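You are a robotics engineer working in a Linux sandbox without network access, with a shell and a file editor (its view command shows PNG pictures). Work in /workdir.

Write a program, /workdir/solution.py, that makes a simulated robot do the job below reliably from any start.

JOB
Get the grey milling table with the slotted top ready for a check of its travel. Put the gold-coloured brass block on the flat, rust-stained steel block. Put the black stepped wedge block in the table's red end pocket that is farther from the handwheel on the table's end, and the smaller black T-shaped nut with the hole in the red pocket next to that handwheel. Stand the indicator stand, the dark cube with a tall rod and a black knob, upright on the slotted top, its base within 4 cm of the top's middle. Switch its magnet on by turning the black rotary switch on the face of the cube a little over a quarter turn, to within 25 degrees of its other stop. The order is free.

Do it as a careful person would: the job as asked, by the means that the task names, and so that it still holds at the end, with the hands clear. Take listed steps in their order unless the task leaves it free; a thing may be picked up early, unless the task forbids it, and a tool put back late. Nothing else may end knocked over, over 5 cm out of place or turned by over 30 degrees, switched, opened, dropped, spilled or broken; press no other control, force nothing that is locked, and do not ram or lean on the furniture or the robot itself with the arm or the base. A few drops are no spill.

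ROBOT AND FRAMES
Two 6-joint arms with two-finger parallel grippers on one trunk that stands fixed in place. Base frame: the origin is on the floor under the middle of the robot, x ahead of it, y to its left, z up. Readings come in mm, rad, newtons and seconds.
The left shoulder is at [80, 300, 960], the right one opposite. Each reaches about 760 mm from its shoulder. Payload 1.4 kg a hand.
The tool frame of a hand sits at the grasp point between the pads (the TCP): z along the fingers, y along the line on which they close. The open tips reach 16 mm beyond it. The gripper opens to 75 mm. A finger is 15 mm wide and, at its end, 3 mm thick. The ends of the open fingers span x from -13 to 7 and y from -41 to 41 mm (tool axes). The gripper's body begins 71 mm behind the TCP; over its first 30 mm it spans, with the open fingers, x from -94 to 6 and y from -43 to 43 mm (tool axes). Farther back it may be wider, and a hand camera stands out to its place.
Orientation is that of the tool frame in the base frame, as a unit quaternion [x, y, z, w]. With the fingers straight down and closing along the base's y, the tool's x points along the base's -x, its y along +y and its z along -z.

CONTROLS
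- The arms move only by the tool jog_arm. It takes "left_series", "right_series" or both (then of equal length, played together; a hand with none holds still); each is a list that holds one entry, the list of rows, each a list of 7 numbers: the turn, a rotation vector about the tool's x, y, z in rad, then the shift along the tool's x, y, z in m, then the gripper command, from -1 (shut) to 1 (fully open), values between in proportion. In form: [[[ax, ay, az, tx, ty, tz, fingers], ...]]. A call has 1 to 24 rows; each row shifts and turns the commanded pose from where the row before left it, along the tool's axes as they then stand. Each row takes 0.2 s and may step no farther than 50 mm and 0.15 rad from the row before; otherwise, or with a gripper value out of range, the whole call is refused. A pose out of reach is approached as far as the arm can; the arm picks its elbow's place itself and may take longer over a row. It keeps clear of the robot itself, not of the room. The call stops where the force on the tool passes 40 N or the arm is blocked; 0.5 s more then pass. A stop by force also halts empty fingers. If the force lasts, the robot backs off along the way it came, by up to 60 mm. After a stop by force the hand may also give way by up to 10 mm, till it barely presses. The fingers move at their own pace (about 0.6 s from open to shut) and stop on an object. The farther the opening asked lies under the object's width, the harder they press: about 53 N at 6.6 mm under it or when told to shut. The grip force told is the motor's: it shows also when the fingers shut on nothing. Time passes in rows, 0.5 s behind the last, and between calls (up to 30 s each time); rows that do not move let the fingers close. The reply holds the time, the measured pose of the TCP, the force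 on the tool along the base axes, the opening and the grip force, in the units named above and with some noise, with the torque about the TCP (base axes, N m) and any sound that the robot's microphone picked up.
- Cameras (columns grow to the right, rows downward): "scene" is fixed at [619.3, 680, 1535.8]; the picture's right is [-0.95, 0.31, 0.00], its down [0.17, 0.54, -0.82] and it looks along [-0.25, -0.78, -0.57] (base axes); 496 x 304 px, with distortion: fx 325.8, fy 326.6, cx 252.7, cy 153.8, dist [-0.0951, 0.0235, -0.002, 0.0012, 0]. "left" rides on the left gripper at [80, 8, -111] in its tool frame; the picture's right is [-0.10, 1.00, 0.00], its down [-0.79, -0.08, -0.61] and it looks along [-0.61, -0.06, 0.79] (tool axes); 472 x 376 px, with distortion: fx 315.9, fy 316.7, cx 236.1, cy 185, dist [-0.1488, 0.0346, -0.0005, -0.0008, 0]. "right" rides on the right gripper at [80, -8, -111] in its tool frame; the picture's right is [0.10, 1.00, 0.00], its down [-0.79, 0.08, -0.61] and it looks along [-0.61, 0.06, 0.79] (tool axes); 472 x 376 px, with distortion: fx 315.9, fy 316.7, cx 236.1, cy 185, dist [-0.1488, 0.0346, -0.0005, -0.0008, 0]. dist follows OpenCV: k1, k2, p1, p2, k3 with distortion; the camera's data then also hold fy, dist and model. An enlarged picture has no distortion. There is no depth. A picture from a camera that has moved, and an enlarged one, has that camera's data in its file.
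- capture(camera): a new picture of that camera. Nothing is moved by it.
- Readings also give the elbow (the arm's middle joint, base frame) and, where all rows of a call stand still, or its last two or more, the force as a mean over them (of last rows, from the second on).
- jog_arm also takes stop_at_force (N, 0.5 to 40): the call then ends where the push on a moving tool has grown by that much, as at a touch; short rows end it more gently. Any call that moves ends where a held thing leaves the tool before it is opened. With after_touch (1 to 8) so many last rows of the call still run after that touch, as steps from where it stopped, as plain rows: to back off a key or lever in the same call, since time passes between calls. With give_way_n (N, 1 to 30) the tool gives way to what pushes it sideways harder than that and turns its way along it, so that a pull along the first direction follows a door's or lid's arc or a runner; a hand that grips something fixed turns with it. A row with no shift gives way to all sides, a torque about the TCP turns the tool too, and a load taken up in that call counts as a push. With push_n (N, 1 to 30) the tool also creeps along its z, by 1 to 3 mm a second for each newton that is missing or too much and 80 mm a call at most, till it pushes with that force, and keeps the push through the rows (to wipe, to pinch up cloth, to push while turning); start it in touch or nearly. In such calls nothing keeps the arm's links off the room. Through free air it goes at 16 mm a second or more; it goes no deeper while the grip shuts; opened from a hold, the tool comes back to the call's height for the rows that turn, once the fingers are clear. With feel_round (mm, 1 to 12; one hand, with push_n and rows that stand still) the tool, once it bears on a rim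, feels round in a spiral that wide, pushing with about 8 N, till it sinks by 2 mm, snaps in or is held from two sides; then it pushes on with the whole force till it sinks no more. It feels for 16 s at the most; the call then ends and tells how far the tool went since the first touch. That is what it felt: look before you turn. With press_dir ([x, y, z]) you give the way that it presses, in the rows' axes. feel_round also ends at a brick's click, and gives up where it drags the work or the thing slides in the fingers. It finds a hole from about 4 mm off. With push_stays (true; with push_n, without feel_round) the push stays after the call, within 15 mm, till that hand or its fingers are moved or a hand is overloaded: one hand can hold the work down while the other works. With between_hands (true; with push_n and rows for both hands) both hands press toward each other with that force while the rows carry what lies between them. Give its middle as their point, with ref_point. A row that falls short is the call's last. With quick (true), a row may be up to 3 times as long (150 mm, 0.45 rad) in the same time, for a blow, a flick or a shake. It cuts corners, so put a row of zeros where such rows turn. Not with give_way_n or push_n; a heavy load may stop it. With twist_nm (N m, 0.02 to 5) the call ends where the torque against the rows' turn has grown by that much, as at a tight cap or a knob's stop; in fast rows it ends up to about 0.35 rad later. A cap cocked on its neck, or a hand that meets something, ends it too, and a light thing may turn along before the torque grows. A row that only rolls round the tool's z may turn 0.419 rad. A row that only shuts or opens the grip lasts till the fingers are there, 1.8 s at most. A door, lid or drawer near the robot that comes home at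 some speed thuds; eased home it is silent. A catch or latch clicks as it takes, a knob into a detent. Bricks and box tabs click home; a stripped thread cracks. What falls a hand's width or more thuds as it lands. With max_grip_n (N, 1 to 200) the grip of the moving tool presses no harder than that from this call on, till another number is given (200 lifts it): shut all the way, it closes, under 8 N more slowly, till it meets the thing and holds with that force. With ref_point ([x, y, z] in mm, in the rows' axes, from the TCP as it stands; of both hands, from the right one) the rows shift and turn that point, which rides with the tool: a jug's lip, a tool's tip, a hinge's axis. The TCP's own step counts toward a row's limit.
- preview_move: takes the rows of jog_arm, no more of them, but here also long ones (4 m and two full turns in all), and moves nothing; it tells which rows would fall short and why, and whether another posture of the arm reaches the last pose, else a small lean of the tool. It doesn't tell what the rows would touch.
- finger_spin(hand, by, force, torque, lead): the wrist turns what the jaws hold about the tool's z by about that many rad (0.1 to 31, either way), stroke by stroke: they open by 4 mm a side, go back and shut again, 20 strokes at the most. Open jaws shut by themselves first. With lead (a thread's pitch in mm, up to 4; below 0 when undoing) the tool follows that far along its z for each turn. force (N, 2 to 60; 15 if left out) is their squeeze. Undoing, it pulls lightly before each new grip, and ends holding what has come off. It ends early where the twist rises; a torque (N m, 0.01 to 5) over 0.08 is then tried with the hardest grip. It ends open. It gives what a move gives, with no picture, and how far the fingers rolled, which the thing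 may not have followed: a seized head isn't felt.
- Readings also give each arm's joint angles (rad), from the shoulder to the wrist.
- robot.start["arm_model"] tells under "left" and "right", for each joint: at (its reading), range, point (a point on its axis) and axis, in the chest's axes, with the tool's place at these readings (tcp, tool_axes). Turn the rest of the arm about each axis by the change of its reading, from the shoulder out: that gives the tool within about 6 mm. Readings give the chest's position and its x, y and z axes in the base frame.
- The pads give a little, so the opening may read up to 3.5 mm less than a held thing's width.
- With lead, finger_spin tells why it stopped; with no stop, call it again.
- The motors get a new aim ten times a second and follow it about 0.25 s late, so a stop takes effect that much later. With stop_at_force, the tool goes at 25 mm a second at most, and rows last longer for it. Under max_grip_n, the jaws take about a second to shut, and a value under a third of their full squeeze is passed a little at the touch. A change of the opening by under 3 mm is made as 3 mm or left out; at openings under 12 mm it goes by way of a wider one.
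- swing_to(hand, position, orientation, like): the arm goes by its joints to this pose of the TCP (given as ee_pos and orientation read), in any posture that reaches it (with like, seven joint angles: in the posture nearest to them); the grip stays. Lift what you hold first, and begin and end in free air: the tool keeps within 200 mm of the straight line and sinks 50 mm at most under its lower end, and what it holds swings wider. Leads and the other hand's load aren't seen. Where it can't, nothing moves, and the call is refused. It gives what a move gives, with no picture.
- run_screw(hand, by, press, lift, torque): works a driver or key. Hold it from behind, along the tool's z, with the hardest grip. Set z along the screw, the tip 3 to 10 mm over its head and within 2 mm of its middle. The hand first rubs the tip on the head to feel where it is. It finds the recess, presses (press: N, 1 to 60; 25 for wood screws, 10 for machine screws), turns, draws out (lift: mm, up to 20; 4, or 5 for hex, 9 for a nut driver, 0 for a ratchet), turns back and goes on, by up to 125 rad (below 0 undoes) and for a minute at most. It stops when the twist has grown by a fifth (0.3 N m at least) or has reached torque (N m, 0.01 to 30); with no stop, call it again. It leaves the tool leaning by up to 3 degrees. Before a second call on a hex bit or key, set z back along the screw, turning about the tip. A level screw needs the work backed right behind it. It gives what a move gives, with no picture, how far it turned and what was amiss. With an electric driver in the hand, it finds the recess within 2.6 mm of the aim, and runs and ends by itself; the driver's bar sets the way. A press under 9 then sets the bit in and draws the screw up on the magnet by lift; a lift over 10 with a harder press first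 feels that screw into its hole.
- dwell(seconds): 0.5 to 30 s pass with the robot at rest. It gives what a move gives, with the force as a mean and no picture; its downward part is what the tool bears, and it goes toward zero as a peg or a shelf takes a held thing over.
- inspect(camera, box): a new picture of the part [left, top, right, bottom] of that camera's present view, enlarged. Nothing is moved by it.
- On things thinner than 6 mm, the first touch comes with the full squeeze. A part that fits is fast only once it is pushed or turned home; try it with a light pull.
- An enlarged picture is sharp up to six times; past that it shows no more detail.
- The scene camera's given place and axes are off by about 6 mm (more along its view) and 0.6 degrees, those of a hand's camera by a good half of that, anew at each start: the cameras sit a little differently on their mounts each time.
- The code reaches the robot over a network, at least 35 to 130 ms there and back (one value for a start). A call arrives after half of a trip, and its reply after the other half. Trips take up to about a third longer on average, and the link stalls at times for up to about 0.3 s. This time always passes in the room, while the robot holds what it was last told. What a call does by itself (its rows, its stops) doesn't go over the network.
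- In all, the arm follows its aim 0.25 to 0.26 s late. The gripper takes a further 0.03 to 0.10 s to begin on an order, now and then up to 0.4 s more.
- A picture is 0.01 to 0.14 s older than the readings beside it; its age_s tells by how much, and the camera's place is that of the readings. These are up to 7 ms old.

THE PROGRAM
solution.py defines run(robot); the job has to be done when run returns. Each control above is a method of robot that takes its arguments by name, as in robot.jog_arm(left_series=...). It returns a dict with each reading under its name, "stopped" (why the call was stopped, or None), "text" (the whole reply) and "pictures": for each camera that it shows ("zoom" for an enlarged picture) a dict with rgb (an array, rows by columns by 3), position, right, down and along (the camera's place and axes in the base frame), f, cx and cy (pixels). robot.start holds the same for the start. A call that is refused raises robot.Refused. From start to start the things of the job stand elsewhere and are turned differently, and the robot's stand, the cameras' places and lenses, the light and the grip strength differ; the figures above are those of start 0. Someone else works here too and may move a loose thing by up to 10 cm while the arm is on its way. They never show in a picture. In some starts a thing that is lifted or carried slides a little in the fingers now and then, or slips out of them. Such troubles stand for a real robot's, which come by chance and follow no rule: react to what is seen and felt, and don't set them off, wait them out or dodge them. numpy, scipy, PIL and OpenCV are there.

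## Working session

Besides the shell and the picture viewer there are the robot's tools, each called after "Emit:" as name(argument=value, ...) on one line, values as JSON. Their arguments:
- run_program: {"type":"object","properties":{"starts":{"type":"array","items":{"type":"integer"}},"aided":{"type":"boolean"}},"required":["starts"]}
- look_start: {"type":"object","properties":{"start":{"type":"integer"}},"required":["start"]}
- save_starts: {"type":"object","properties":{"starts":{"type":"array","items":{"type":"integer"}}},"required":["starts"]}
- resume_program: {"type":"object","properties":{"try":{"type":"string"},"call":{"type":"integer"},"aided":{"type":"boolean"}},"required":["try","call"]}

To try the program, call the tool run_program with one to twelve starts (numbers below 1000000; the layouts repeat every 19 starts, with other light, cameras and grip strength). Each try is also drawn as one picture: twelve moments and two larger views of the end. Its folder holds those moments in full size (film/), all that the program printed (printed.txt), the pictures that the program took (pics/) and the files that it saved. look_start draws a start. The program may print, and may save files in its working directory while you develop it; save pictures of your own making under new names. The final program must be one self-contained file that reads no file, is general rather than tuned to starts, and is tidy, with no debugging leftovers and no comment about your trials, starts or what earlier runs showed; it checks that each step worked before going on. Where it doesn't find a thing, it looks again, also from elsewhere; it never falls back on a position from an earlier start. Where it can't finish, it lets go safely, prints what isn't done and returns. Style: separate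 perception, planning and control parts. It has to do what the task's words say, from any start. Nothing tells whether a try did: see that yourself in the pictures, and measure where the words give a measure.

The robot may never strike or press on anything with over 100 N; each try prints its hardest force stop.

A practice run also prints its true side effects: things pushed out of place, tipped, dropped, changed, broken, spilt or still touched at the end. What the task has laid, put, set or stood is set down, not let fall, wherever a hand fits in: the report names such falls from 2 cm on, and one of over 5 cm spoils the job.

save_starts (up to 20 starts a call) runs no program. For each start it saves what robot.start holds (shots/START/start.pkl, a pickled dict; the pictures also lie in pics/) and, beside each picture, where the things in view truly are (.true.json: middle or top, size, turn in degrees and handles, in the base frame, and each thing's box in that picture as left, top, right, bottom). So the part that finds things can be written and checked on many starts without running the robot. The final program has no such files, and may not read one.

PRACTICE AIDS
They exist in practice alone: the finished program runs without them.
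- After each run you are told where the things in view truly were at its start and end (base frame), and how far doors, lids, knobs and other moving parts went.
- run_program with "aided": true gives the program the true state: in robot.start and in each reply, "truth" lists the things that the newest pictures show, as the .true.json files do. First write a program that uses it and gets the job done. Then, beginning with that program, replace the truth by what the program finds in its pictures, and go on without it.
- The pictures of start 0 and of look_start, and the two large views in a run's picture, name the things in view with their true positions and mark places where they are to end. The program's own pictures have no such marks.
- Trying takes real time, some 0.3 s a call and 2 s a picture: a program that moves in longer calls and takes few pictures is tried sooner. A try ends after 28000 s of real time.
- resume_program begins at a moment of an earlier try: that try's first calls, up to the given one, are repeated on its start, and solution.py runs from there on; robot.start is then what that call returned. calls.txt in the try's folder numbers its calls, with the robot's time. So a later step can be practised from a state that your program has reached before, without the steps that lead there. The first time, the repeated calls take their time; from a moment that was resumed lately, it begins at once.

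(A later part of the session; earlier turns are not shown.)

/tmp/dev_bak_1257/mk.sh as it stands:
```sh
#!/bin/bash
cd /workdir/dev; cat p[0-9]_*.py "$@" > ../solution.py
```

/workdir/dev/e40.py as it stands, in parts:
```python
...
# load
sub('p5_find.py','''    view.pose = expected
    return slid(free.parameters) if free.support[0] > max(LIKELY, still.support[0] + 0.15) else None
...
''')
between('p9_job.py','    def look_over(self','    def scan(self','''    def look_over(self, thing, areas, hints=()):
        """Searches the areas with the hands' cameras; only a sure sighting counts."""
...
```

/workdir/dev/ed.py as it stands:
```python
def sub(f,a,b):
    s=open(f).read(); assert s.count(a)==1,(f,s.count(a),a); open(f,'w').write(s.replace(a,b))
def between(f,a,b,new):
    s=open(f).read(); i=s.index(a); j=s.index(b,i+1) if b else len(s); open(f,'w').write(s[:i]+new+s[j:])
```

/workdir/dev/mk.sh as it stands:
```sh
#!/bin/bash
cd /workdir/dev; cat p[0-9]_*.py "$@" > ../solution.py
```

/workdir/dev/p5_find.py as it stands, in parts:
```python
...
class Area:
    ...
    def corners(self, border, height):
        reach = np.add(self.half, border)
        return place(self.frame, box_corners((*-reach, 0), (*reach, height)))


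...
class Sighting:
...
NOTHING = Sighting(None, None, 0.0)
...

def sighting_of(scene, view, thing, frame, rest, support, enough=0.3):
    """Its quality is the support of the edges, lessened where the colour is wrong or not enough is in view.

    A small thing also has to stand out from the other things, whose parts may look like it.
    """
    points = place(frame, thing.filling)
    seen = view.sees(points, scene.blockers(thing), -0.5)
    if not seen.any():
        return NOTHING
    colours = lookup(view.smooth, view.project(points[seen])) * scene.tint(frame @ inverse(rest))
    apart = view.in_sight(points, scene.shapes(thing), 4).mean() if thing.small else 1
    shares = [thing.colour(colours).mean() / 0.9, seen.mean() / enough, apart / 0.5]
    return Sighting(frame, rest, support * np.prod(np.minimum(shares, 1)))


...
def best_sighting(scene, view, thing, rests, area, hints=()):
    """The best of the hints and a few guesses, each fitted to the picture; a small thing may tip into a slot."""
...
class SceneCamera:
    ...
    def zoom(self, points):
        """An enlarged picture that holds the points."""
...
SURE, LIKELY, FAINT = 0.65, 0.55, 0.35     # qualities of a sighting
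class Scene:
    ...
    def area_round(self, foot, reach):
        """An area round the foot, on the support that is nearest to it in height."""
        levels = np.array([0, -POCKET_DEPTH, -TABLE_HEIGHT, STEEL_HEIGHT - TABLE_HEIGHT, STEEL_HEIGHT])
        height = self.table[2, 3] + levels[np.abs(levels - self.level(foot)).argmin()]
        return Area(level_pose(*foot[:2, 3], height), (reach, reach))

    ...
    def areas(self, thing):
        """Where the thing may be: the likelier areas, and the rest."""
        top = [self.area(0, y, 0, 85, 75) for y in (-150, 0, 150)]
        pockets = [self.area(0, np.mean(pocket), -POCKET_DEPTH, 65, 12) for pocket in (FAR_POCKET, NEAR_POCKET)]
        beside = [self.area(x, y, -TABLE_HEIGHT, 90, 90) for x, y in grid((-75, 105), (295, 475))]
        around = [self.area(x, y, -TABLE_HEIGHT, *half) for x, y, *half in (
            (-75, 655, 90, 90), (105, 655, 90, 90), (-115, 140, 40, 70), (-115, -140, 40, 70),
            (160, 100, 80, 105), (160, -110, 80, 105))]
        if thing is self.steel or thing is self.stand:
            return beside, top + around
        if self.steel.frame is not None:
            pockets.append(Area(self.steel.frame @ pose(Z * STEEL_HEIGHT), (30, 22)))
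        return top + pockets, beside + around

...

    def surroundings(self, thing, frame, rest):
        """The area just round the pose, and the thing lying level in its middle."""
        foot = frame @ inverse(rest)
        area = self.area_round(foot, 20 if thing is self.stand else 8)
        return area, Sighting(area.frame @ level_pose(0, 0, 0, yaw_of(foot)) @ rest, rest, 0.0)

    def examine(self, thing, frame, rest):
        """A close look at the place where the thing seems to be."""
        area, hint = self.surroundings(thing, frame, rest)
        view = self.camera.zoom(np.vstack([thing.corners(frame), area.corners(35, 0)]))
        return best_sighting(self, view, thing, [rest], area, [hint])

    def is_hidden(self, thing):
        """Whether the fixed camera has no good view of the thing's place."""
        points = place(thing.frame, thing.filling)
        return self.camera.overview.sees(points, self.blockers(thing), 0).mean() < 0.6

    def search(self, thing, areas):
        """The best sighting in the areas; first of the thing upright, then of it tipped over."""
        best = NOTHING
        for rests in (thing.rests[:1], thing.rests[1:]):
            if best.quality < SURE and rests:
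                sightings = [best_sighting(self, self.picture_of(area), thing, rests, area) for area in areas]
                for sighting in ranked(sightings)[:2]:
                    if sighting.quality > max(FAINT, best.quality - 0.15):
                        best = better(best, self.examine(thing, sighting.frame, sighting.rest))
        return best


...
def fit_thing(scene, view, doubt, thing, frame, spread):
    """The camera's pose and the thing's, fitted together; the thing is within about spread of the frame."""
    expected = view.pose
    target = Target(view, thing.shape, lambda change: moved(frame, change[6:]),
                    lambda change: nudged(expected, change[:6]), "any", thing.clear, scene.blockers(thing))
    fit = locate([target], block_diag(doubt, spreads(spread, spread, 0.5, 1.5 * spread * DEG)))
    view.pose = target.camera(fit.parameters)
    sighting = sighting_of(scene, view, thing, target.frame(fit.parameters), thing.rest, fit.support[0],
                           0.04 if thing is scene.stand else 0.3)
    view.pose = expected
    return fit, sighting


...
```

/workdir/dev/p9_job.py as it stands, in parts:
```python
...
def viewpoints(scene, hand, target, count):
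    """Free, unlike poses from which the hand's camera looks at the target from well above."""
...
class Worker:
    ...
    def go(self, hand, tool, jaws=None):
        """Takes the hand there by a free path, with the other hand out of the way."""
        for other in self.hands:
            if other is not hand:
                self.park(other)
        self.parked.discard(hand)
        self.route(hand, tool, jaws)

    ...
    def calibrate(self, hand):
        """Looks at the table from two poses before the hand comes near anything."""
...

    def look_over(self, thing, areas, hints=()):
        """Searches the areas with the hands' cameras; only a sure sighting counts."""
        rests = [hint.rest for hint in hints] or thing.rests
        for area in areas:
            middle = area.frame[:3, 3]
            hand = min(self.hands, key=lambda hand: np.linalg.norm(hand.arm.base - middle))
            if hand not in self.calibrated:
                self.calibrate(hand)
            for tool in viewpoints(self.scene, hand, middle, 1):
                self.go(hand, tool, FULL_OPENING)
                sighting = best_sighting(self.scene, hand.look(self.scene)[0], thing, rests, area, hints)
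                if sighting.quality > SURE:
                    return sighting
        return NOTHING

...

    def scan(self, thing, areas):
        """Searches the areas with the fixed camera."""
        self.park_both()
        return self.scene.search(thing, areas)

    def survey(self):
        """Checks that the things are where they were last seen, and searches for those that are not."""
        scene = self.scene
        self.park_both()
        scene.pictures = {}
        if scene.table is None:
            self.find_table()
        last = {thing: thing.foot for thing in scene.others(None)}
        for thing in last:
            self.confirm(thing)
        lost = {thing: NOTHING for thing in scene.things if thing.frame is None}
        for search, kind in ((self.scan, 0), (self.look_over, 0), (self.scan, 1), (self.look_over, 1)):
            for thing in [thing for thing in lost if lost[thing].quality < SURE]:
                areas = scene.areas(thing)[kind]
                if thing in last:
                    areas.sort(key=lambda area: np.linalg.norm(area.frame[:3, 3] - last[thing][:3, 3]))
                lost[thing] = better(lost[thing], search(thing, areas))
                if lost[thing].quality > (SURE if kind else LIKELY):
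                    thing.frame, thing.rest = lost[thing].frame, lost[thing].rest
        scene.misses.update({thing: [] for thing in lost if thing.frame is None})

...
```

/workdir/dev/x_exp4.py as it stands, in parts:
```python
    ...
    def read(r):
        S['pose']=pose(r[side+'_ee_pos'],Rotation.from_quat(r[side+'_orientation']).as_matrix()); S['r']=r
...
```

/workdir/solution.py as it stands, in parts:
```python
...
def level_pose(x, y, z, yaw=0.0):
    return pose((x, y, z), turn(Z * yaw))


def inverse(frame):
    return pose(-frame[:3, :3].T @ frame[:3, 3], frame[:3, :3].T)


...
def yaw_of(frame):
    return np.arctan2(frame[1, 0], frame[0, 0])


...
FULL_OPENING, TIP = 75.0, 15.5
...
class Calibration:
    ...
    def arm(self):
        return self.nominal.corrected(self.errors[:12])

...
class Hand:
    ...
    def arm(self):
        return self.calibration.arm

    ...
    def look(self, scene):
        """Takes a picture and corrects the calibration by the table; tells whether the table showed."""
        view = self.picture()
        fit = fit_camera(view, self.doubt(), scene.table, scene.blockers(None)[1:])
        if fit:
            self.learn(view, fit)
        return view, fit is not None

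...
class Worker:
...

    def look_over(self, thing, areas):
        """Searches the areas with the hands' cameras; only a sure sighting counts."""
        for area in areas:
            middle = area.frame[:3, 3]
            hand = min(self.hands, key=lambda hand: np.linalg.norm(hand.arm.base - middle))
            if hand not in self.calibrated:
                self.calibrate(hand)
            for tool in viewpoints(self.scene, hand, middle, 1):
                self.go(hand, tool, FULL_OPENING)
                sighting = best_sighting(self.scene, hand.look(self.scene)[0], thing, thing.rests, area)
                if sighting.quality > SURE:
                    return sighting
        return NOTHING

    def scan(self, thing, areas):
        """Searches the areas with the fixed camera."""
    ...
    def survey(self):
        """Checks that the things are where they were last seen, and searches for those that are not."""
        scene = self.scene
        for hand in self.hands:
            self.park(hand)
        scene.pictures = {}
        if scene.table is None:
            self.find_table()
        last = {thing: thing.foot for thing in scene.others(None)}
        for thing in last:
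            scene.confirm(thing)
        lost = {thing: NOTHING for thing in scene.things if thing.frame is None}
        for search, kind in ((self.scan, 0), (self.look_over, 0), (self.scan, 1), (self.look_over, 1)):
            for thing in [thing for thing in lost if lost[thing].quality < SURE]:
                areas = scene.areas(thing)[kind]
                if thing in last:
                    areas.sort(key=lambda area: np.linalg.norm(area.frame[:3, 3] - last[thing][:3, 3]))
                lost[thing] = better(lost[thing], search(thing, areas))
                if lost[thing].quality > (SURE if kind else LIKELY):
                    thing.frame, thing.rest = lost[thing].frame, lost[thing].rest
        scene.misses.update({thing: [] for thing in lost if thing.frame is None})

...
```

```bash
cd /workdir/dev; cat > e41.py <<'E'
from ed import *
between('p5_find.py','    def surroundings(self','    def search(self','''    def examine(self, thing, frame, rest):
        """A close look at the place where the thing seems to be."""
        foot = frame @ inverse(rest)
        area = self.area_round(foot, 20 if thing is self.stand else 8)
        view = self.camera.zoom(np.vstack([thing.corners(frame), area.corners(35, 0)]))
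        hint = Sighting(area.frame @ level_pose(0, 0, 0, yaw_of(foot)) @ rest, rest, 0.0)
        return best_sighting(self, view, thing, [rest], area, [hint])

    def confirm(self, thing):
        """Forgets the thing's pose unless it still is about there; a faint sighting has to agree closely."""
        sighting = self.examine(thing, thing.frame, thing.rest)
        if sighting.quality > LIKELY:
            thing.frame = sighting.frame
        elif sighting.quality < FAINT or np.linalg.norm(sighting.frame[:3, 3] - thing.frame[:3, 3]) > 4:
            thing.frame = None

''')
between('p9_job.py','    def look_over(self','    def scan(self','''    def look_over(self, thing, areas):
        """Searches the areas with the hands' cameras; only a sure sighting counts."""
        for area in areas:
            middle = area.frame[:3, 3]
            hand = min(self.hands, key=lambda hand: np.linalg.norm(hand.arm.base - middle))
            if hand not in self.calibrated:
                self.calibrate(hand)
            for tool in viewpoints(self.scene, hand, middle, 1):
                self.go(hand, tool, FULL_OPENING)
                sighting = best_sighting(self.scene, hand.look(self.scene)[0], thing, thing.rests, area)
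                if sighting.quality > SURE:
                    return sighting
        return NOTHING

''')
sub('p9_job.py','            self.confirm(thing)\n','            scene.confirm(thing)\n')
sub('p5_find.py','''        if thing is self.steel or thing is self.stand:
            return beside, top + around
''','''        if thing is self.stand:
            return beside + top, around
        if thing is self.steel:
            return beside, top + around
''')
E
PYTHONPATH=. python e41.py; ./mk.sh x_debug.py; python -m pyflakes ../solution.py 2>/dev/null | head; grep -n -E "examine|survey|look_over|FAIL|plan|thing indic|STOPP" ../runs/019_start29/log.txt | sed -E 's/ +/ /g; s/ cam \[[^]]*\] \[[^]]*\]//' | cut -c1-190 | grep -i indic | head -20
```

```text
4:[13 121s] examine indicator stand 0.61 [ 64.4 416.9 -97. ] err [ 1.4 -0.1 0.8] -2 tilt 0
5:[14 127s] examine indicator stand 0.49 [-179.4 313.9 -97. ] err [-242.4 -103.1 0.8] 106 tilt 0
25:[37 326s] survey [('indic', (60, 425, -97, -105)), ('steel', (-118, 279, -97, -4)), ('brass', (28, 158, 0, 77)), ('wedge', (24, 11, 0, -71)), ('T-nut', (24, -95, 0, 101))]
151:[120 714s] plan indicator stand left cost 5.3 width 12 low 2.5 skew 0 tilt 85 head -10 to [ 0. -4. 0.] -130 goal
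155:[122 727s] thing indicator stand 0.27 (0.80) 118 moved [ 0.2 -1. -0.2] [0. 0. 0.1] err [-2.7 6.8 0.2] -0 tilt 0
156:[122 727s] FAILURE Failure the indicator stand is not where it was
158:[124 740s] examine indicator stand 0.70 [ 63.5 416.3 -96.8] err [ 0.5 -0.7 0.9] 0 tilt 0
163:[128 750s] survey [('indic', (64, 416, -97, -104)), ('steel', (-118, 279, -97, -4)), ('brass', (-115, 281, -77, 101)), ('wedge', (-49, 194, -16, -79)), ('T-nut', (2, -194, -16, -1))]
164:[128 753s] plan indicator stand left cost 5.3 width 12 low 2.5 skew 0 tilt 85 head -8 to [ 0. -4. 0.] -130 goal
168:[130 768s] thing indicator stand 0.59 (0.81) 125 moved [-0.2 0. -0.1] [0. 0. 0.1] err [ 0.4 -0.7 0.8] 1 tilt 0
171:[132 775s] thing indicator stand 0.75 (0.75) 228 moved [-0.4 0. -0.2] [0. 0. 0.5] err [-0. -0.6 0.6] 1 tilt 0
182:[142 904s] examine indicator stand 0.79 [ 3.7 -9.3 0. ] err [ 0.7 -0.3 -0.2] 0 tilt 0
187:[146 915s] survey [('indic', (4, -9, 0, -131)), ('steel', (-118, 279, -97, -4)), ('brass', (-115, 281, -77, 101)), ('wedge', (-49, 194, -16, -79)), ('T-nut', (2, -194, -16, 179))]
191:[149 934s] thing indicator stand 0.76 (0.76) 216 moved [-1.1 -0.3 -0.5] [0. 0. 0.6] err [-0.4 -0.6 -0.7] 1 tilt 0
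195:[151 940s] thing indicator stand 0.77 (0.77) 205 moved [-0.5 -0.3 -0.3] [0. 0. 0.1] err [-0.6 -0.7 -0.9] 1 tilt 0
210:[163 975s] thing indicator stand 0.76 (0.76) 170 moved [-0.5 -0.6 0. ] [ 0. 0. -0.1] err [-0.8 -1.1 -0.5] -0 tilt 0
213:[166 1004s] examine indicator stand 0.81 [ 3.7 -9.3 -0.1] err [ 0.7 -0.3 -0.3] -0 tilt 0
218:[170 1017s] survey [('indic', (4, -9, 0, -131)), ('steel', (-118, 279, -97, -4)), ('brass', (-115, 281, -77, 101)), ('wedge', (-49, 194, -16, -79)), ('T-nut', (2, -194, -16, 0))]
```

```bash
cd /workdir/dev; grep -h "thing indicator" ../runs/01[6-9]*/log.txt | sed -E 's/ +/ /g; s/ cam \[[^]]*\] \[[^]]*\]//' | awk '{print $6,$7,$8}' | sort | tr '\n' ';'; python -c "
import cv2,numpy as np
ims=[cv2.imread('../runs/'+n+'_thing.png') for n in ('019_start29/d122','019_start29/d130','019_start29/d132','019_start27/d113')]
ims=[cv2.resize(i,None,fx=1.4,fy=1.4) for i in ims]
cv2.imwrite('../v/a.png',np.vstack([np.hstack(ims[:2]),np.hstack(ims[2:])]))"
```

```text
0.00 (0.00) 0;0.27 (0.80) 118;0.59 (0.81) 125;0.64 (0.72) 217;0.68 (0.68) 161;0.68 (0.70) 253;0.68 (0.84) 132;0.69 (0.78) 150;0.69 (0.79) 173;0.70 (0.76) 194;0.71 (0.77) 198;0.71 (0.83) 131;0.72 (0.72) 187;0.72 (0.72) 192;0.72 (0.72) 206;0.72 (0.78) 190;0.72 (0.86) 140;0.73 (0.73) 178;0.73 (0.73) 197;0.73 (0.84) 142;0.74 (0.74) 207;0.74 (0.74) 261;0.74 (0.77) 204;0.75 (0.75) 176;0.75 (0.75) 202;0.75 (0.75) 222;0.75 (0.75) 228;0.75 (0.75) 235;0.75 (0.75) 287;0.75 (0.75) 99;0.75 (0.76) 185;0.75 (0.80) 196;0.75 (0.89) 128;0.76 (0.76) 170;0.76 (0.76) 177;0.76 (0.76) 193;0.76 (0.76) 203;0.76 (0.76) 204;0.76 (0.76) 210;0.76 (0.76) 216;0.76 (0.76) 225;0.76 (0.78) 148;0.76 (0.83) 149;0.77 (0.77) 131;0.77 (0.77) 144;0.77 (0.77) 175;0.77 (0.77) 199;0.77 (0.77) 205;0.77 (0.77) 207;0.77 (0.77) 216;0.78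 (0.79) 180;0.79 (0.79) 187;0.79 (0.79) 194;0.79 (0.79) 198;0.79 (0.79) 204;0.79 (0.79) 210;0.79 (0.79) 223;0.79 (0.79) 256;0.79 (0.81) 142;0.79 (0.81) 209;0.79 (0.84) 157;0.80 (0.80) 149;0.80 (0.80) 200;0.80 (0.80) 217;0.80 (0.80) 228;0.81 (0.81) 191;0.81 (0.81) 212;0.81 (0.81) 284;0.82 (0.82) 136;0.82 (0.82) 224;0.82 (0.83) 154;0.82 (0.90) 145;0.83 (0.84) 151;0.84 (0.84) 211;0.85 (0.85) 151;0.85 (0.85) 151;0.85 (0.85) 201;0.86 (0.86) 142;0.86 (0.86) 220;0.86 (0.88) 151;0.87 (0.87) 117;0.87 (0.87) 132;0.87 (0.87) 145;0.87 (0.89) 147;0.88 (0.88) 102;0.88 (0.88) 151;0.89 (0.89) 152;0.89 (0.89) 161;0.91 (0.91) 100;
```

View /workdir/v/a.png

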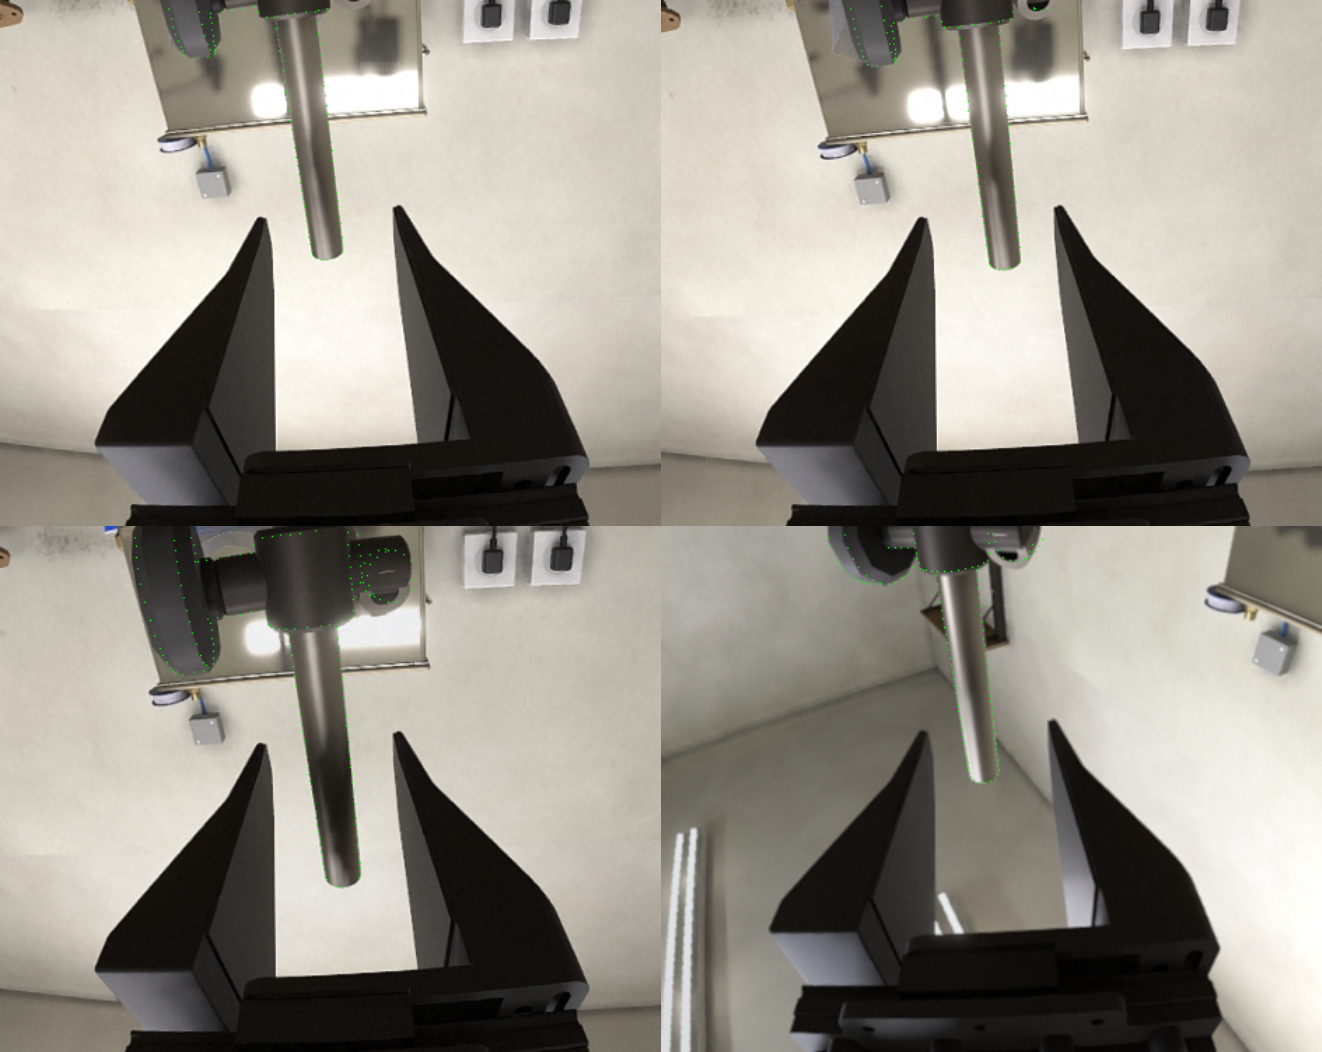

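```bash
cd /workdir/dev; cat > e42.py <<'E'
from ed import *
sub('p5_find.py','def sighting_of(scene, view, thing, frame, rest, support, enough=0.3):','def sighting_of(scene, view, thing, frame, rest, support):')
sub('p5_find.py','seen.mean() / enough','seen.mean() / 0.3')
sub('p5_find.py','''    view.pose = target.camera(fit.parameters)
    sighting = sighting_of(scene, view, thing, target.frame(fit.parameters), thing.rest, fit.support[0],
                           0.04 if thing is scene.stand else 0.3)
    view.pose = expected
''','''    view.pose, frame = target.camera(fit.parameters), target.frame(fit.parameters)
    if thing is scene.stand:     # often only its shiny rod is in view
        sighting = Sighting(frame, thing.rest, fit.support[0] * min(fit.counts[0] / 80, 1))
    else:
        sighting = sighting_of(scene, view, thing, frame, thing.rest, fit.support[0])
    view.pose = expected
''')
E
PYTHONPATH=. python e42.py; ./mk.sh x_debug.py; python -c "
import ast;ast.parse(open('../solution.py').read())"; grep -B3 -A3 "thing indicator stand 0.00" ../runs/01[6-9]*/log.txt | cut -c1-200
```

```text
../runs/017_start3/log.txt-[138 816s]     l 5 at [ 342.   -81.8 1139. ] miss [-128.6   -1.8  126.2] [-30.7 -36.2 -36.5] trim [-0.5  1.2 -1.   0.7  0.7  0.5] open 30.1
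../runs/017_start3/log.txt-[139 817s]     l 1 at [ 341.5  -82.3 1138.7] miss [-129.1   -2.3  125.9] [-30.8 -36.  -36.5] trim [-0.5  1.2 -1.   0.7  0.7  0.5] open 50.0
../runs/017_start3/log.txt-[140 818s]   camera NO 0.00 0 [0. 0. 0.] [0. 0. 0.] sd [2.1 2.1 1.8] [0.4 0.4 0.4]
../runs/017_start3/log.txt:[140 818s]   thing indicator stand 0.00 (0.00) 0 cam [0. 0. 0.] [0. 0. 0.] moved  
../runs/017_start3/log.txt-[140 818s] FAILURE Failure the indicator stand is not where it was
../runs/017_start3/log.txt-[142 829s]     l 35 at [573.6 423.7 917.2] miss [ 384.5  -60.9 -131.9] [-30.9 -48.9 -48.6] trim [-0.2  0.6 -0.5  0.3  0.3  0.3] open 73.8
../runs/017_start3/log.txt-[143 831s]   examine indicator stand 0.78 [ 5.7 -9.5  0.6] err [0.2 1.5 0.4] 1 tilt 0
```

Emit:
run_program(starts=[53,43,46,47,52,49])

```text
start 53: the program ran to its end; ended at 425 s after 200 calls; force stops 0; side effects: none; picture: runs/020_start53/film.png
truly, at the start (base frame, mm): brass block middle [503.0, 52.0, 990.0], turned 96.0 degrees; steel block middle [485.0, 272.0, 890.0], turned 166.0 degrees; step block middle [555.0, -69.0, 992.0], turned 62.0 degrees; left red pocket top [529.0, 120.0, 961.0], turned -90.0 degrees; T-slot nut middle [547.0, -231.0, 984.0], turned 161.0 degrees; right red pocket top [529.0, -268.0, 961.0], turned -90.0 degrees; magnetic indicator stand middle [591.0, 382.0, 992.0], turned -43.0 degrees; slotted table top top [529.0, -78.0, 977.0], turned -90.0 degrees; magnet switch middle [567.0, 355.0, 906.0], turned to 0.0 degrees (shut 0.0, open 100.0); right wing screw middle [428.0, -116.0, 946.0], turned to 0.0 degrees (shut 0.0, open 180.0); end handwheel middle [529.0, -353.0, 954.0], turned to 0.4 degrees (shut 0.0, open 360.0); front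 handwheel middle [361.0, -64.0, 911.0], turned to -1.8 degrees (shut 0.0, open 360.0); end handwheel grip middle [546.0, -397.0, 927.0], turned to -0.0 degrees (shut 0.0, open 360.0); front handwheel grip middle [318.0, -34.0, 898.0], turned to -0.4 degrees (shut 0.0, open 360.0); left wing screw middle [428.0, -25.0, 946.0], turned to 0.0 degrees (shut 0.0, open 180.0); cross slide table middle [507.0, -70.0, 905.0], turned -90.0 degrees
truly, at the end (base frame, mm): brass block middle [486.0, 273.0, 912.0], turned 91.0 degrees; steel block middle [485.0, 272.0, 890.0], turned 166.0 degrees; step block middle [531.0, 118.0, 976.0], turned 10.0 degrees; left red pocket top [529.0, 120.0, 961.0], turned -90.0 degrees; T-slot nut middle [528.0, -271.0, 968.0], turned 180.0 degrees; right red pocket top [529.0, -268.0, 961.0], turned -90.0 degrees; magnetic indicator stand middle [524.0, -75.0, 1090.0], turned -132.0 degrees; slotted table top top [529.0, -78.0, 977.0], turned -90.0 degrees; magnet switch middle [498.0, -51.0, 1003.0], turned to 99.2 degrees (shut 0.0, open 100.0); end handwheel middle [529.0, -353.0, 954.0], turned to 0.5 degrees (shut 0.0, open 360.0); end handwheel grip middle [546.0, -397.0, 927.0], turned to -0.0 degrees (shut 0.0, open 360.0); right wing screw middle [428.0, -116.0, 946.0], turned to 0.0 degrees (shut 0.0, open 180.0)
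truly, parts that move: magnet switch turns from 0 (shut) to 100 (open) degrees: 0 at the start, 0 to 99.2 on the way, 99.2 at the end; right wing screw turns from 0 (shut) to 180 (open) degrees: 0 at the start, 0 to 0 on the way, 0 at the end; end handwheel turns from 0 (shut) to 360 (open) degrees: 0.4 at the start, 0.4 to 0.5 on the way, 0.5 at the end; front handwheel turns from 0 (shut) to 360 (open) degrees: -1.8 at the start, -1.8 to -1.8 on the way, -1.8 at the end; end handwheel grip turns from 0 (shut) to 360 (open) degrees: -0 at the start, -0 to -0 on the way, -0 at the end; front handwheel grip turns from 0 (shut) to 360 (open) degrees: -0.4 at the start, -0.4 to -0.4 on the way, -0.4 at the end; left wing screw turns from 0 (shut) to 180 (open) degrees: 0 at the start, 0 to 0 on the way, 0 at the end; stand clamp slides from -10 (shut) to 75 (open) mm: -0 at the start, -0.3 to -0 on the way, -0.3 at the end
Looking anew: the T-nut is not where it was.
Looking anew: a pose is out of the right hand's reach.
Looking anew: a pose is out of the right hand's reach.
Looking anew: a move of the left hand failed (stopped in row 4 (left hand): the held thing left the tool; the commanded pose is now the measured one).

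start 43: the program ran to its end; ended at 332 s after 148 calls; force stops 0; side effects: none; picture: runs/020_start43/film.png
truly, at the start (base frame, mm): brass block middle [600.0, 1.0, 990.0], turned 151.0 degrees; steel block middle [468.0, 202.0, 890.0], turned 175.0 degrees; step block middle [606.0, -105.0, 992.0], turned 20.0 degrees; left red pocket top [579.0, 119.0, 961.0], turned -90.0 degrees; T-slot nut middle [503.0, -192.0, 984.0], turned 108.0 degrees; right red pocket top [579.0, -269.0, 961.0], turned -90.0 degrees; magnetic indicator stand middle [523.0, 300.0, 992.0], turned -85.0 degrees; slotted table top top [579.0, -78.0, 977.0], turned -90.0 degrees; magnet switch middle [487.0, 297.0, 906.0], turned to 0.0 degrees (shut 0.0, open 100.0); stand arm middle [536.0, 305.0, 985.0], turned to -0.0 degrees (shut 0.0, open 360.0); stand clamp middle [523.0, 300.0, 1012.0], slid to -0.0 (shut -10.0, open 75.0); clamp knob middle [527.0, 271.0, 1012.0], turned to 180.0 degrees (shut 0.0, open 180.0); right wing screw middle [478.0, -116.0, 946.0], turned to 0.0 degrees (shut 0.0, open 180.0); front handwheel middle [412.0, -64.0, 911.0], turned to -2.5 degrees (shut 0.0, open 360.0); front handwheel grip middle [368.0, -34.0, 898.0], turned to -1.2 degrees (shut 0.0, open 360.0); end handwheel middle [579.0, -353.0, 954.0], turned to 0.6 degrees (shut 0.0, open 360.0)
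truly, at the end (base frame, mm): brass block middle [466.0, 204.0, 912.0], turned 175.0 degrees; steel block middle [468.0, 202.0, 890.0], turned 175.0 degrees; step block middle [528.0, 119.0, 976.0], turned 0.0 degrees; left red pocket top [579.0, 119.0, 961.0], turned -90.0 degrees; T-slot nut middle [580.0, -270.0, 968.0], turned 0.0 degrees; right red pocket top [579.0, -269.0, 961.0], turned -90.0 degrees; magnetic indicator stand middle [577.0, -78.0, 1090.0], turned -119.0 degrees; slotted table top top [579.0, -78.0, 977.0], turned -90.0 degrees; magnet switch middle [546.0, -61.0, 1003.0], turned to 99.8 degrees (shut 0.0, open 100.0); end handwheel middle [579.0, -353.0, 954.0], turned to 0.7 degrees (shut 0.0, open 360.0); end handwheel grip middle [597.0, -397.0, 927.0], turned to 0.4 degrees (shut 0.0, open 360.0)
truly, parts that move: magnet switch turns from 0 (shut) to 100 (open) degrees: 0 at the start, 0 to 99.8 on the way, 99.8 at the end; stand arm turns from 0 (shut) to 360 (open) degrees: -0 at the start, -0 to -0 on the way, -0 at the end; stand clamp slides from -10 (shut) to 75 (open) mm: -0 at the start, -0.2 to -0 on the way, -0.2 at the end; clamp knob turns from 0 (shut) to 180 (open) degrees: 180 at the start, 180 to 180 on the way, 180 at the end; right wing screw turns from 0 (shut) to 180 (open) degrees: 0 at the start, 0 to 0 on the way, 0 at the end; front handwheel turns from 0 (shut) to 360 (open) degrees: -2.5 at the start, -2.6 to -2.5 on the way, -2.6 at the end; front handwheel grip turns from 0 (shut) to 360 (open) degrees: -1.2 at the start, -1.2 to -1.2 on the way, -1.2 at the end; end handwheel turns from 0 (shut) to 360 (open) degrees: 0.6 at the start, 0.6 to 0.7 on the way, 0.7 at the end

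start 46: the program ran to its end; ended at 359 s after 177 calls; force stops 0; side effects: none; picture: runs/020_start46/film.png
truly, at the start (base frame, mm): brass block middle [623.0, -43.0, 990.0], turned 115.0 degrees; steel block middle [490.0, 202.0, 890.0], turned -34.0 degrees; step block middle [555.0, -171.0, 992.0], turned -16.0 degrees; left red pocket top [578.0, 20.0, 961.0], turned -90.0 degrees; T-slot nut middle [602.0, -218.0, 984.0], turned 33.0 degrees; right red pocket top [579.0, -368.0, 961.0], turned -90.0 degrees; magnetic indicator stand middle [660.0, 188.0, 992.0], turned -126.0 degrees; slotted table top top [579.0, -178.0, 977.0], turned -90.0 degrees; magnet switch middle [630.0, 209.0, 906.0], turned to 0.0 degrees (shut 0.0, open 100.0); front handwheel middle [411.0, -164.0, 911.0], turned to -2.7 degrees (shut 0.0, open 360.0); front handwheel grip middle [368.0, -134.0, 898.0], turned to -1.0 degrees (shut 0.0, open 360.0); right wing screw middle [478.0, -216.0, 946.0], turned to 0.0 degrees (shut 0.0, open 180.0); left wing screw middle [477.0, -125.0, 946.0], turned to 0.0 degrees (shut 0.0, open 180.0); cross slide table middle [557.0, -170.0, 905.0], turned -90.0 degrees; slotted table middle [579.0, -187.0, 960.0], slid to -0.0 (shut -95.0, open 115.0); saddle middle [578.0, -170.0, 931.0], slid to -0.0 (shut -25.0, open 75.0)
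truly, at the end (base frame, mm): brass block middle [489.0, 201.0, 912.0], turned 146.0 degrees; steel block middle [490.0, 202.0, 890.0], turned -34.0 degrees; step block middle [531.0, 19.0, 976.0], turned 0.0 degrees; left red pocket top [578.0, 20.0, 961.0], turned -90.0 degrees; T-slot nut middle [582.0, -372.0, 968.0], turned 1.0 degrees; right red pocket top [579.0, -368.0, 961.0], turned -90.0 degrees; magnetic indicator stand middle [563.0, -171.0, 1090.0], turned -134.0 degrees; slotted table top top [579.0, -178.0, 977.0], turned -90.0 degrees; magnet switch middle [537.0, -146.0, 1003.0], turned to 99.7 degrees (shut 0.0, open 100.0); end handwheel middle [579.0, -453.0, 954.0], turned to 0.7 degrees (shut 0.0, open 360.0); right wing screw middle [478.0, -216.0, 946.0], turned to 0.0 degrees (shut 0.0, open 180.0); front handwheel middle [411.0, -164.0, 911.0], turned to -2.8 degrees (shut 0.0, open 360.0); front handwheel grip middle [368.0, -134.0, 898.0], turned to -1.0 degrees (shut 0.0, open 360.0); end handwheel grip middle [596.0, -497.0, 927.0], turned to 0.4 degrees (shut 0.0, open 360.0)
truly, parts that move: magnet switch turns from 0 (shut) to 100 (open) degrees: 0 at the start, 0 to 99.7 on the way, 99.7 at the end; front handwheel turns from 0 (shut) to 360 (open) degrees: -2.7 at the start, -2.8 to -2.7 on the way, -2.8 at the end; front handwheel grip turns from 0 (shut) to 360 (open) degrees: -1 at the start, -1 to -1 on the way, -1 at the end; right wing screw turns from 0 (shut) to 180 (open) degrees: 0 at the start, 0 to 0 on the way, 0 at the end; left wing screw turns from 0 (shut) to 180 (open) degrees: 0 at the start, 0 to 0 on the way, 0 at the end; slotted table slides from -95 (shut) to 115 (open) mm: -0 at the start, -0 to -0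 on the way, -0 at the end; saddle slides from -25 (shut) to 75 (open) mm: -0 at the start, -0 to -0 on the way, -0 at the end; end handwheel turns from 0 (shut) to 360 (open) degrees: 0.6 at the start, 0.6 to 0.7 on the way, 0.7 at the end
Looking anew: the wedge block is not where it was.
Looking anew: a move of the right hand failed (stopped in row 5 (right hand): the held thing left the tool; the commanded pose is now the measured one).

start 47: the program ran to its end; ended at 381 s after 173 calls; force stops 0; side effects: none; picture: runs/020_start47/film.png
truly, at the start (base frame, mm): brass block middle [602.0, -39.0, 990.0], turned 65.0 degrees; steel block middle [454.0, 108.0, 890.0], turned -83.0 degrees; step block middle [603.0, -241.0, 992.0], turned -108.0 degrees; left red pocket top [578.0, 19.0, 961.0], turned -90.0 degrees; T-slot nut middle [600.0, -318.0, 984.0], turned 17.0 degrees; right red pocket top [578.0, -369.0, 961.0], turned -90.0 degrees; magnetic indicator stand middle [614.0, 164.0, 992.0], turned 39.0 degrees; slotted table top top [578.0, -178.0, 977.0], turned -90.0 degrees; magnet switch middle [637.0, 136.0, 906.0], turned to 0.0 degrees (shut 0.0, open 100.0); front handwheel middle [411.0, -164.0, 911.0], turned to -1.6 degrees (shut 0.0, open 360.0); front handwheel grip middle [367.0, -134.0, 898.0], turned to -0.4 degrees (shut 0.0, open 360.0); right wing screw middle [477.0, -216.0, 946.0], turned to 0.0 degrees (shut 0.0, open 180.0); stand arm middle [603.0, 172.0, 985.0], turned to -0.0 degrees (shut 0.0, open 360.0); stand clamp middle [614.0, 164.0, 1012.0], slid to -0.0 (shut -10.0, open 75.0); cross slide table middle [556.0, -170.0, 905.0], turned -90.0 degrees; clamp knob middle [635.0, 184.0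, 1012.0], turned to 180.0 degrees (shut 0.0, open 180.0)
truly, at the end (base frame, mm): brass block middle [454.0, 109.0, 912.0], turned 22.0 degrees; steel block middle [454.0, 108.0, 890.0], turned -83.0 degrees; step block middle [529.0, 19.0, 976.0], turned -20.0 degrees; left red pocket top [578.0, 19.0, 961.0], turned -90.0 degrees; T-slot nut middle [581.0, -371.0, 968.0], turned 0.0 degrees; right red pocket top [578.0, -369.0, 961.0], turned -90.0 degrees; magnetic indicator stand middle [576.0, -175.0, 1090.0], turned -70.0 degrees; slotted table top top [578.0, -178.0, 977.0], turned -90.0 degrees; end handwheel middle [578.0, -453.0, 954.0], turned to 0.7 degrees (shut 0.0, open 360.0); right wing screw middle [477.0, -216.0, 946.0], turned to 0.0 degrees (shut 0.0, open 180.0); front handwheel middle [411.0, -164.0, 911.0], turned to -1.8 degrees (shut 0.0, open 360.0); front handwheel grip middle [367.0, -134.0, 898.0], turned to -0.4 degrees (shut 0.0, open 360.0); end handwheel grip middle [596.0, -497.0, 927.0], turned to 0.1 degrees (shut 0.0, open 360.0)
truly, parts that move: magnet switch turns from 0 (shut) to 100 (open) degrees: 0 at the start, 0 to 100 on the way, 100 at the end; front handwheel turns from 0 (shut) to 360 (open) degrees: -1.6 at the start, -1.8 to -1.6 on the way, -1.8 at the end; front handwheel grip turns from 0 (shut) to 360 (open) degrees: -0.4 at the start, -0.4 to -0.4 on the way, -0.4 at the end; right wing screw turns from 0 (shut) to 180 (open) degrees: 0 at the start, 0 to 0 on the way, 0 at the end; stand arm turns from 0 (shut) to 360 (open) degrees: -0 at the start, -0.1 to -0 on the way, -0.1 at the end; stand clamp slides from -10 (shut) to 75 (open) mm: -0 at the start, -0.3 to -0 on the way, -0.3 at the end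; clamp knob turns from 0 (shut) to 180 (open) degrees: 180 at the start, 180 to 180 on the way, 180 at the end; slotted table slides from -95 (shut) to 115 (open) mm: -0 at the start, -0 to -0 on the way, -0 at the end
Looking anew: the brass block is not where it was.

start 52: the program ran to its end; ended at 349 s after 158 calls; force stops 0; side effects: none; picture: runs/020_start52/film.png
truly, at the start (base frame, mm): brass block middle [571.0, -67.0, 990.0], turned -91.0 degrees; steel block middle [458.0, 107.0, 890.0], turned -102.0 degrees; step block middle [549.0, -219.0, 992.0], turned 171.0 degrees; left red pocket top [579.0, -31.0, 961.0], turned -90.0 degrees; T-slot nut middle [507.0, -274.0, 984.0], turned -37.0 degrees; right red pocket top [578.0, -419.0, 961.0], turned -90.0 degrees; magnetic indicator stand middle [685.0, 131.0, 992.0], turned 108.0 degrees; slotted table top top [578.0, -228.0, 977.0], turned -90.0 degrees; magnet switch middle [719.0, 143.0, 906.0], turned to 0.0 degrees (shut 0.0, open 100.0); front handwheel middle [411.0, -214.0, 911.0], turned to -2.5 degrees (shut 0.0, open 360.0); cross slide table middle [557.0, -220.0, 905.0], turned -90.0 degrees; saddle middle [578.0, -220.0, 931.0], slid to -0.0 (shut -25.0, open 75.0); slotted table middle [578.0, -237.0, 960.0], slid to -0.0 (shut -95.0, open 115.0); clamp knob middle [674.0, 158.0, 1012.0], turned to 180.0 degrees (shut 0.0, open 180.0); stand arm middle [674.0, 123.0, 985.0], turned to -0.0 degrees (shut 0.0, open 360.0); stand clamp middle [685.0, 131.0, 1012.0], slid to -0.0 (shut -10.0, open 75.0)
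truly, at the end (base frame, mm): brass block middle [457.0, 108.0, 912.0], turned -26.0 degrees; steel block middle [458.0, 107.0, 890.0], turned -102.0 degrees; step block middle [530.0, -32.0, 976.0], turned 180.0 degrees; left red pocket top [579.0, -31.0, 961.0], turned -90.0 degrees; T-slot nut middle [582.0, -421.0, 968.0], turned 0.0 degrees; right red pocket top [578.0, -419.0, 961.0], turned -90.0 degrees; magnetic indicator stand middle [583.0, -220.0, 1090.0], turned -48.0 degrees; magnet switch middle [556.0, -244.0, 1003.0], turned to 100.0 degrees (shut 0.0, open 100.0); front handwheel middle [411.0, -214.0, 911.0], turned to -2.6 degrees (shut 0.0, open 360.0); right wing screw middle [477.0, -266.0, 946.0], turned to 0.0 degrees (shut 0.0, open 180.0); front handwheel grip middle [368.0, -184.0, 898.0], turned to -1.2 degrees (shut 0.0, open 360.0); end handwheel middle [578.0, -503.0, 954.0], turned to 0.6 degrees (shut 0.0, open 360.0); end handwheel grip middle [596.0, -547.0, 927.0], turned to 0.5 degrees (shut 0.0, open 360.0)
truly, parts that move: magnet switch turns from 0 (shut) to 100 (open) degrees: 0 at the start, 0 to 100 on the way, 100 at the end; front handwheel turns from 0 (shut) to 360 (open) degrees: -2.5 at the start, -2.6 to -2.5 on the way, -2.6 at the end; saddle slides from -25 (shut) to 75 (open) mm: -0 at the start, -0 to -0 on the way, -0 at the end; slotted table slides from -95 (shut) to 115 (open) mm: -0 at the start, -0 to -0 on the way, -0 at the end; clamp knob turns from 0 (shut) to 180 (open) degrees: 180 at the start, 180 to 180 on the way, 180 at the end; stand arm turns from 0 (shut) to 360 (open) degrees: -0 at the start, -0.1 to -0 on the way, -0.1 at the end; stand clamp slides from -10 (shut) to 75 (open) mm: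 -0 at the start, -0.3 to -0 on the way, -0.3 at the end; end handwheel turns from 0 (shut) to 360 (open) degrees: 0.6 at the start, 0.6 to 0.6 on the way, 0.6 at the end

start 49: the program ran to its end; ended at 461 s after 172 calls; force stops 0; side effects: none; picture: runs/020_start49/film.png
truly, at the start (base frame, mm): brass block middle [497.0, -172.0, 990.0], turned 24.0 degrees; steel block middle [430.0, 82.0, 890.0], turned 40.0 degrees; step block middle [550.0, -292.0, 992.0], turned 151.0 degrees; T-slot nut middle [463.0, -421.0, 984.0], turned 75.0 degrees; right red pocket top [528.0, -469.0, 961.0], turned -90.0 degrees; magnetic indicator stand middle [507.0, -36.0, 992.0], turned -72.0 degrees; slotted table top top [529.0, -278.0, 977.0], turned -90.0 degrees; magnet switch middle [473.0, -47.0, 906.0], turned to 0.0 degrees (shut 0.0, open 100.0); front handwheel middle [361.0, -264.0, 911.0], turned to -1.6 degrees (shut 0.0, open 360.0); front handwheel grip middle [318.0, -234.0, 898.0], turned to -1.1 degrees (shut 0.0, open 360.0); right wing screw middle [428.0, -316.0, 946.0], turned to 0.0 degrees (shut 0.0, open 180.0); left wing screw middle [428.0, -226.0, 946.0], turned to 0.0 degrees (shut 0.0, open 180.0); cross slide table middle [507.0, -270.0, 905.0], turned -90.0 degrees; saddle middle [528.0, -270.0, 931.0], slid to -0.0 (shut -25.0, open 75.0); slotted table middle [529.0, -287.0, 960.0], slid to -0.0 (shut -95.0, open 115.0); end handwheel middle [528.0, -554.0, 954.0], turned to 0.6 degrees (shut 0.0, open 360.0)
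truly, at the end (base frame, mm): brass block middle [430.0, 83.0, 912.0], turned 40.0 degrees; steel block middle [430.0, 82.0, 890.0], turned 40.0 degrees; step block middle [574.0, -81.0, 976.0], turned -20.0 degrees; left red pocket top [529.0, -81.0, 961.0], turned -90.0 degrees; T-slot nut middle [482.0, -470.0, 968.0], turned 10.0 degrees; right red pocket top [528.0, -469.0, 961.0], turned -90.0 degrees; magnetic indicator stand middle [530.0, -278.0, 1090.0], turned -106.0 degrees; slotted table top top [529.0, -278.0, 977.0], turned -90.0 degrees; magnet switch middle [496.0, -267.0, 1003.0], turned to 99.2 degrees (shut 0.0, open 100.0); right wing screw middle [428.0, -316.0, 946.0], turned to 0.0 degrees (shut 0.0, open 180.0); front handwheel middle [361.0, -264.0, 911.0], turned to -1.7 degrees (shut 0.0, open 360.0); front handwheel grip middle [318.0, -234.0, 898.0], turned to -1.1 degrees (shut 0.0, open 360.0); end handwheel middle [528.0, -554.0, 954.0], turned to 0.7 degrees (shut 0.0, open 360.0); left wing screw middle [428.0, -226.0, 946.0], turned to 0.0 degrees (shut 0.0, open 180.0); clamp knob middle [524.0, -306.0, 1109.0], turned to 180.0 degrees (shut 0.0, open 180.0); end handwheel grip middle [546.0, -597.0, 927.0], turned to 0.2 degrees (shut 0.0, open 360.0)
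truly, parts that move: magnet switch turns from 0 (shut) to 100 (open) degrees: 0 at the start, 0 to 99.2 on the way, 99.2 at the end; front handwheel turns from 0 (shut) to 360 (open) degrees: -1.6 at the start, -1.7 to -1.6 on the way, -1.7 at the end; front handwheel grip turns from 0 (shut) to 360 (open) degrees: -1.1 at the start, -1.1 to -1.1 on the way, -1.1 at the end; right wing screw turns from 0 (shut) to 180 (open) degrees: 0 at the start, 0 to 0 on the way, 0 at the end; left wing screw turns from 0 (shut) to 180 (open) degrees: 0 at the start, 0 to 0 on the way, 0 at the end; saddle slides from -25 (shut) to 75 (open) mm: -0 at the start, -0 to -0 on the way, -0 at the end; slotted table slides from -95 (shut) to 115 (open) mm: -0 at the start, -0 to -0 on the way, -0 at the end; end handwheel turns from 0 (shut) to 360 (open) degrees: 0.6 at the start, 0.6 to 0.7 on the way, 0.7 at the end
Planning anew: the wedge block has moved.
Planning anew: the wedge block has moved.
Planning anew: the wedge block has moved.
Planning anew: the wedge block has moved.
Looking anew: a move of the right hand failed (stopped in row 4 (right hand): the held thing left the tool; the commanded pose is now the measured one).
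```

```bash
cd /workdir/dev; grep -n -B7 -A5 -E "FAILURE" ../runs/020_start53/log.txt | grep -v examine | sed -E 's/ +/ /g; s/ cam \[[^]]*\] \[[^]]*\]//; s/ sd \[.*//' | cut -c1-190 | sed -n 10,70p
```

```text
--
39-[47 338s] r 6 at [ 523.2 -123.2 993. ] miss [-2.7 -0.4 -9.1] [-0.7 1.5 -0. ] trim [0. 0. 0. 0. 0. 0.] open 40.0
40-[48 340s] r 1 at [ 531. -121.3 1013. ] miss [ 5.1 1.5 10.8] [ 0.9 -2.2 0.2] trim [-0.1 -0.3 -0.3 -0.2 -0.1 -0.1] open 40.0
41-[49 342s] r 1 at [ 524.7 -123.8 998.9] miss [-1.2 -1. -3.3] [-0.2 0.7 -0. ] trim [-0.1 -0.1 0.2 0.1 -0. 0.1] open 40.0
42-[50 343s] r 1 at [ 526.9 -123.1 1000.2] miss [ 1. -0.3 -2. ] [ 0. 0.1 -0.1] trim [-0. -0.3 0.5 -0.2 -0. 0.1] open 40.0
43-[51 346s] r 1 at [ 527.6 -123. 1004.6] miss [ 1.7 -0.2 2.5] [ 0.1 -0.4 -0.2] trim [-0. -0.3 0.5 -0.2 -0. 0.1] open 10.2
44-[51 346s] == lift
45-[52 347s] r 1 at [ 525.9 -123.1 1004.6] miss [-0.1 -0.2 2.4] [-0.1 0.1 -0.1] trim [-0. -0.3 0.5 -0.2 -0. 0.1] open 10.2
46:[52 347s] FAILURE Failure a pose is out of the right hand's reach
47-[53 349s] r 1 at [ 532.3 -120.5 1016.1] miss [ 6.3 2.5 11.5] [ 1.4 -3.4 -0. ] trim [-0. -0.3 0.5 -0.2 -0. 0.1] open 10.2
48:[53 349s] FAILURE Failure a pose is out of the right hand's reach
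49-[54 351s] r 1 at [ 527.9 -122.4 1011.1] miss [-4.4 -1.8 -5. ] [-0.7 1.7 -0. ] trim [-0. -0.3 0.5 -0.2 -0. 0.1] open 10.2
50-[54 351s] == put_aside
51-[55 356s] r 7 at [ 491.7 -145.1 1015.4] miss [ -4.9 -0.9 -14. ] [-0.9 2. -0.3] trim [-0. -0.2 0.2 -0.1 -0. 0. ] open 10.2
52-[56 358s] load 0.87 60 [-1.3 0.2 -7.9] 
53-[56 358s] camera OK 0.94 640 [1. 0.5 0.9] [ 0.1 -0.3 0.2]
--
117-[101 502s] l 3 at [ 540.7 -74.4 1008.3] miss [ 0.4 -1.1 1.3] [-0.1 0. 0.3] trim [ 0.1 0.5 -1. 0.5 0. 0.2] open 45.1
118-[102 503s] l 1 at [ 541.3 -74.4 1007.7] miss [ 1. -1.1 0.7] [-0.1 -0. 0.1] trim [ 0. 0.3 -0.2 -0. -0.2 0. ] open 45.1
119-[103 504s] l 1 at [ 541. -74.2 1006.6] miss [ 0.7 -0.9 -0.4] [-0. 0.1 0. ] trim [ 0. -0. 0.6 -0.3 -0.3 -0.1] open 45.1
120-[104 507s] l 1 at [ 541.2 -73.5 1003.5] miss [ 0.8 -0.2 -3.6] [ 0.1 0.1 -0.3] trim [ 0. -0. 0.6 -0.3 -0.3 -0.1] open 21.4
121-[104 507s] == lift
122-[105 510s] l 2 at [ 541.7 -74.2 1004.3] miss [ 1.3 -1. -2.7] [-0.1 -0.4 -0.4] trim [ 0. -0. 0.6 -0.3 -0.3 -0.1] open 21.4
123-[106 514s] STOPPED stopped in row 4 (left hand): the held thing left the tool; the commanded pose is now the measured one
124:[106 514s] FAILURE Failure a move of the left hand failed (stopped in row 4 (left hand): the held thing left the tool; the commanded pose is now the measured one)
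125-[107 515s] l 1 at [ 543.7 -76.7 1034.9] miss [-0. -0. -0.1] [ 0. 0. -0.] trim [0. 0. 0. 0. 0. 0.] open 0.0
126-[108 517s] l 3 at [ 540. -72.9 1024.3] miss [-1. 0.8 -4.1] [ 0.2 0.4 -0.1] trim [0. 0. 0. 0. 0. 0.] open 0.0
127-[110 529s] l 32 at [ 190.5 483.8 1047.3] miss [ 1.5 -0.7 -1.9] [-0.1 -0.2 -0. ] trim [0. 0. 0. 0. 0. 0.] open 74.9
```

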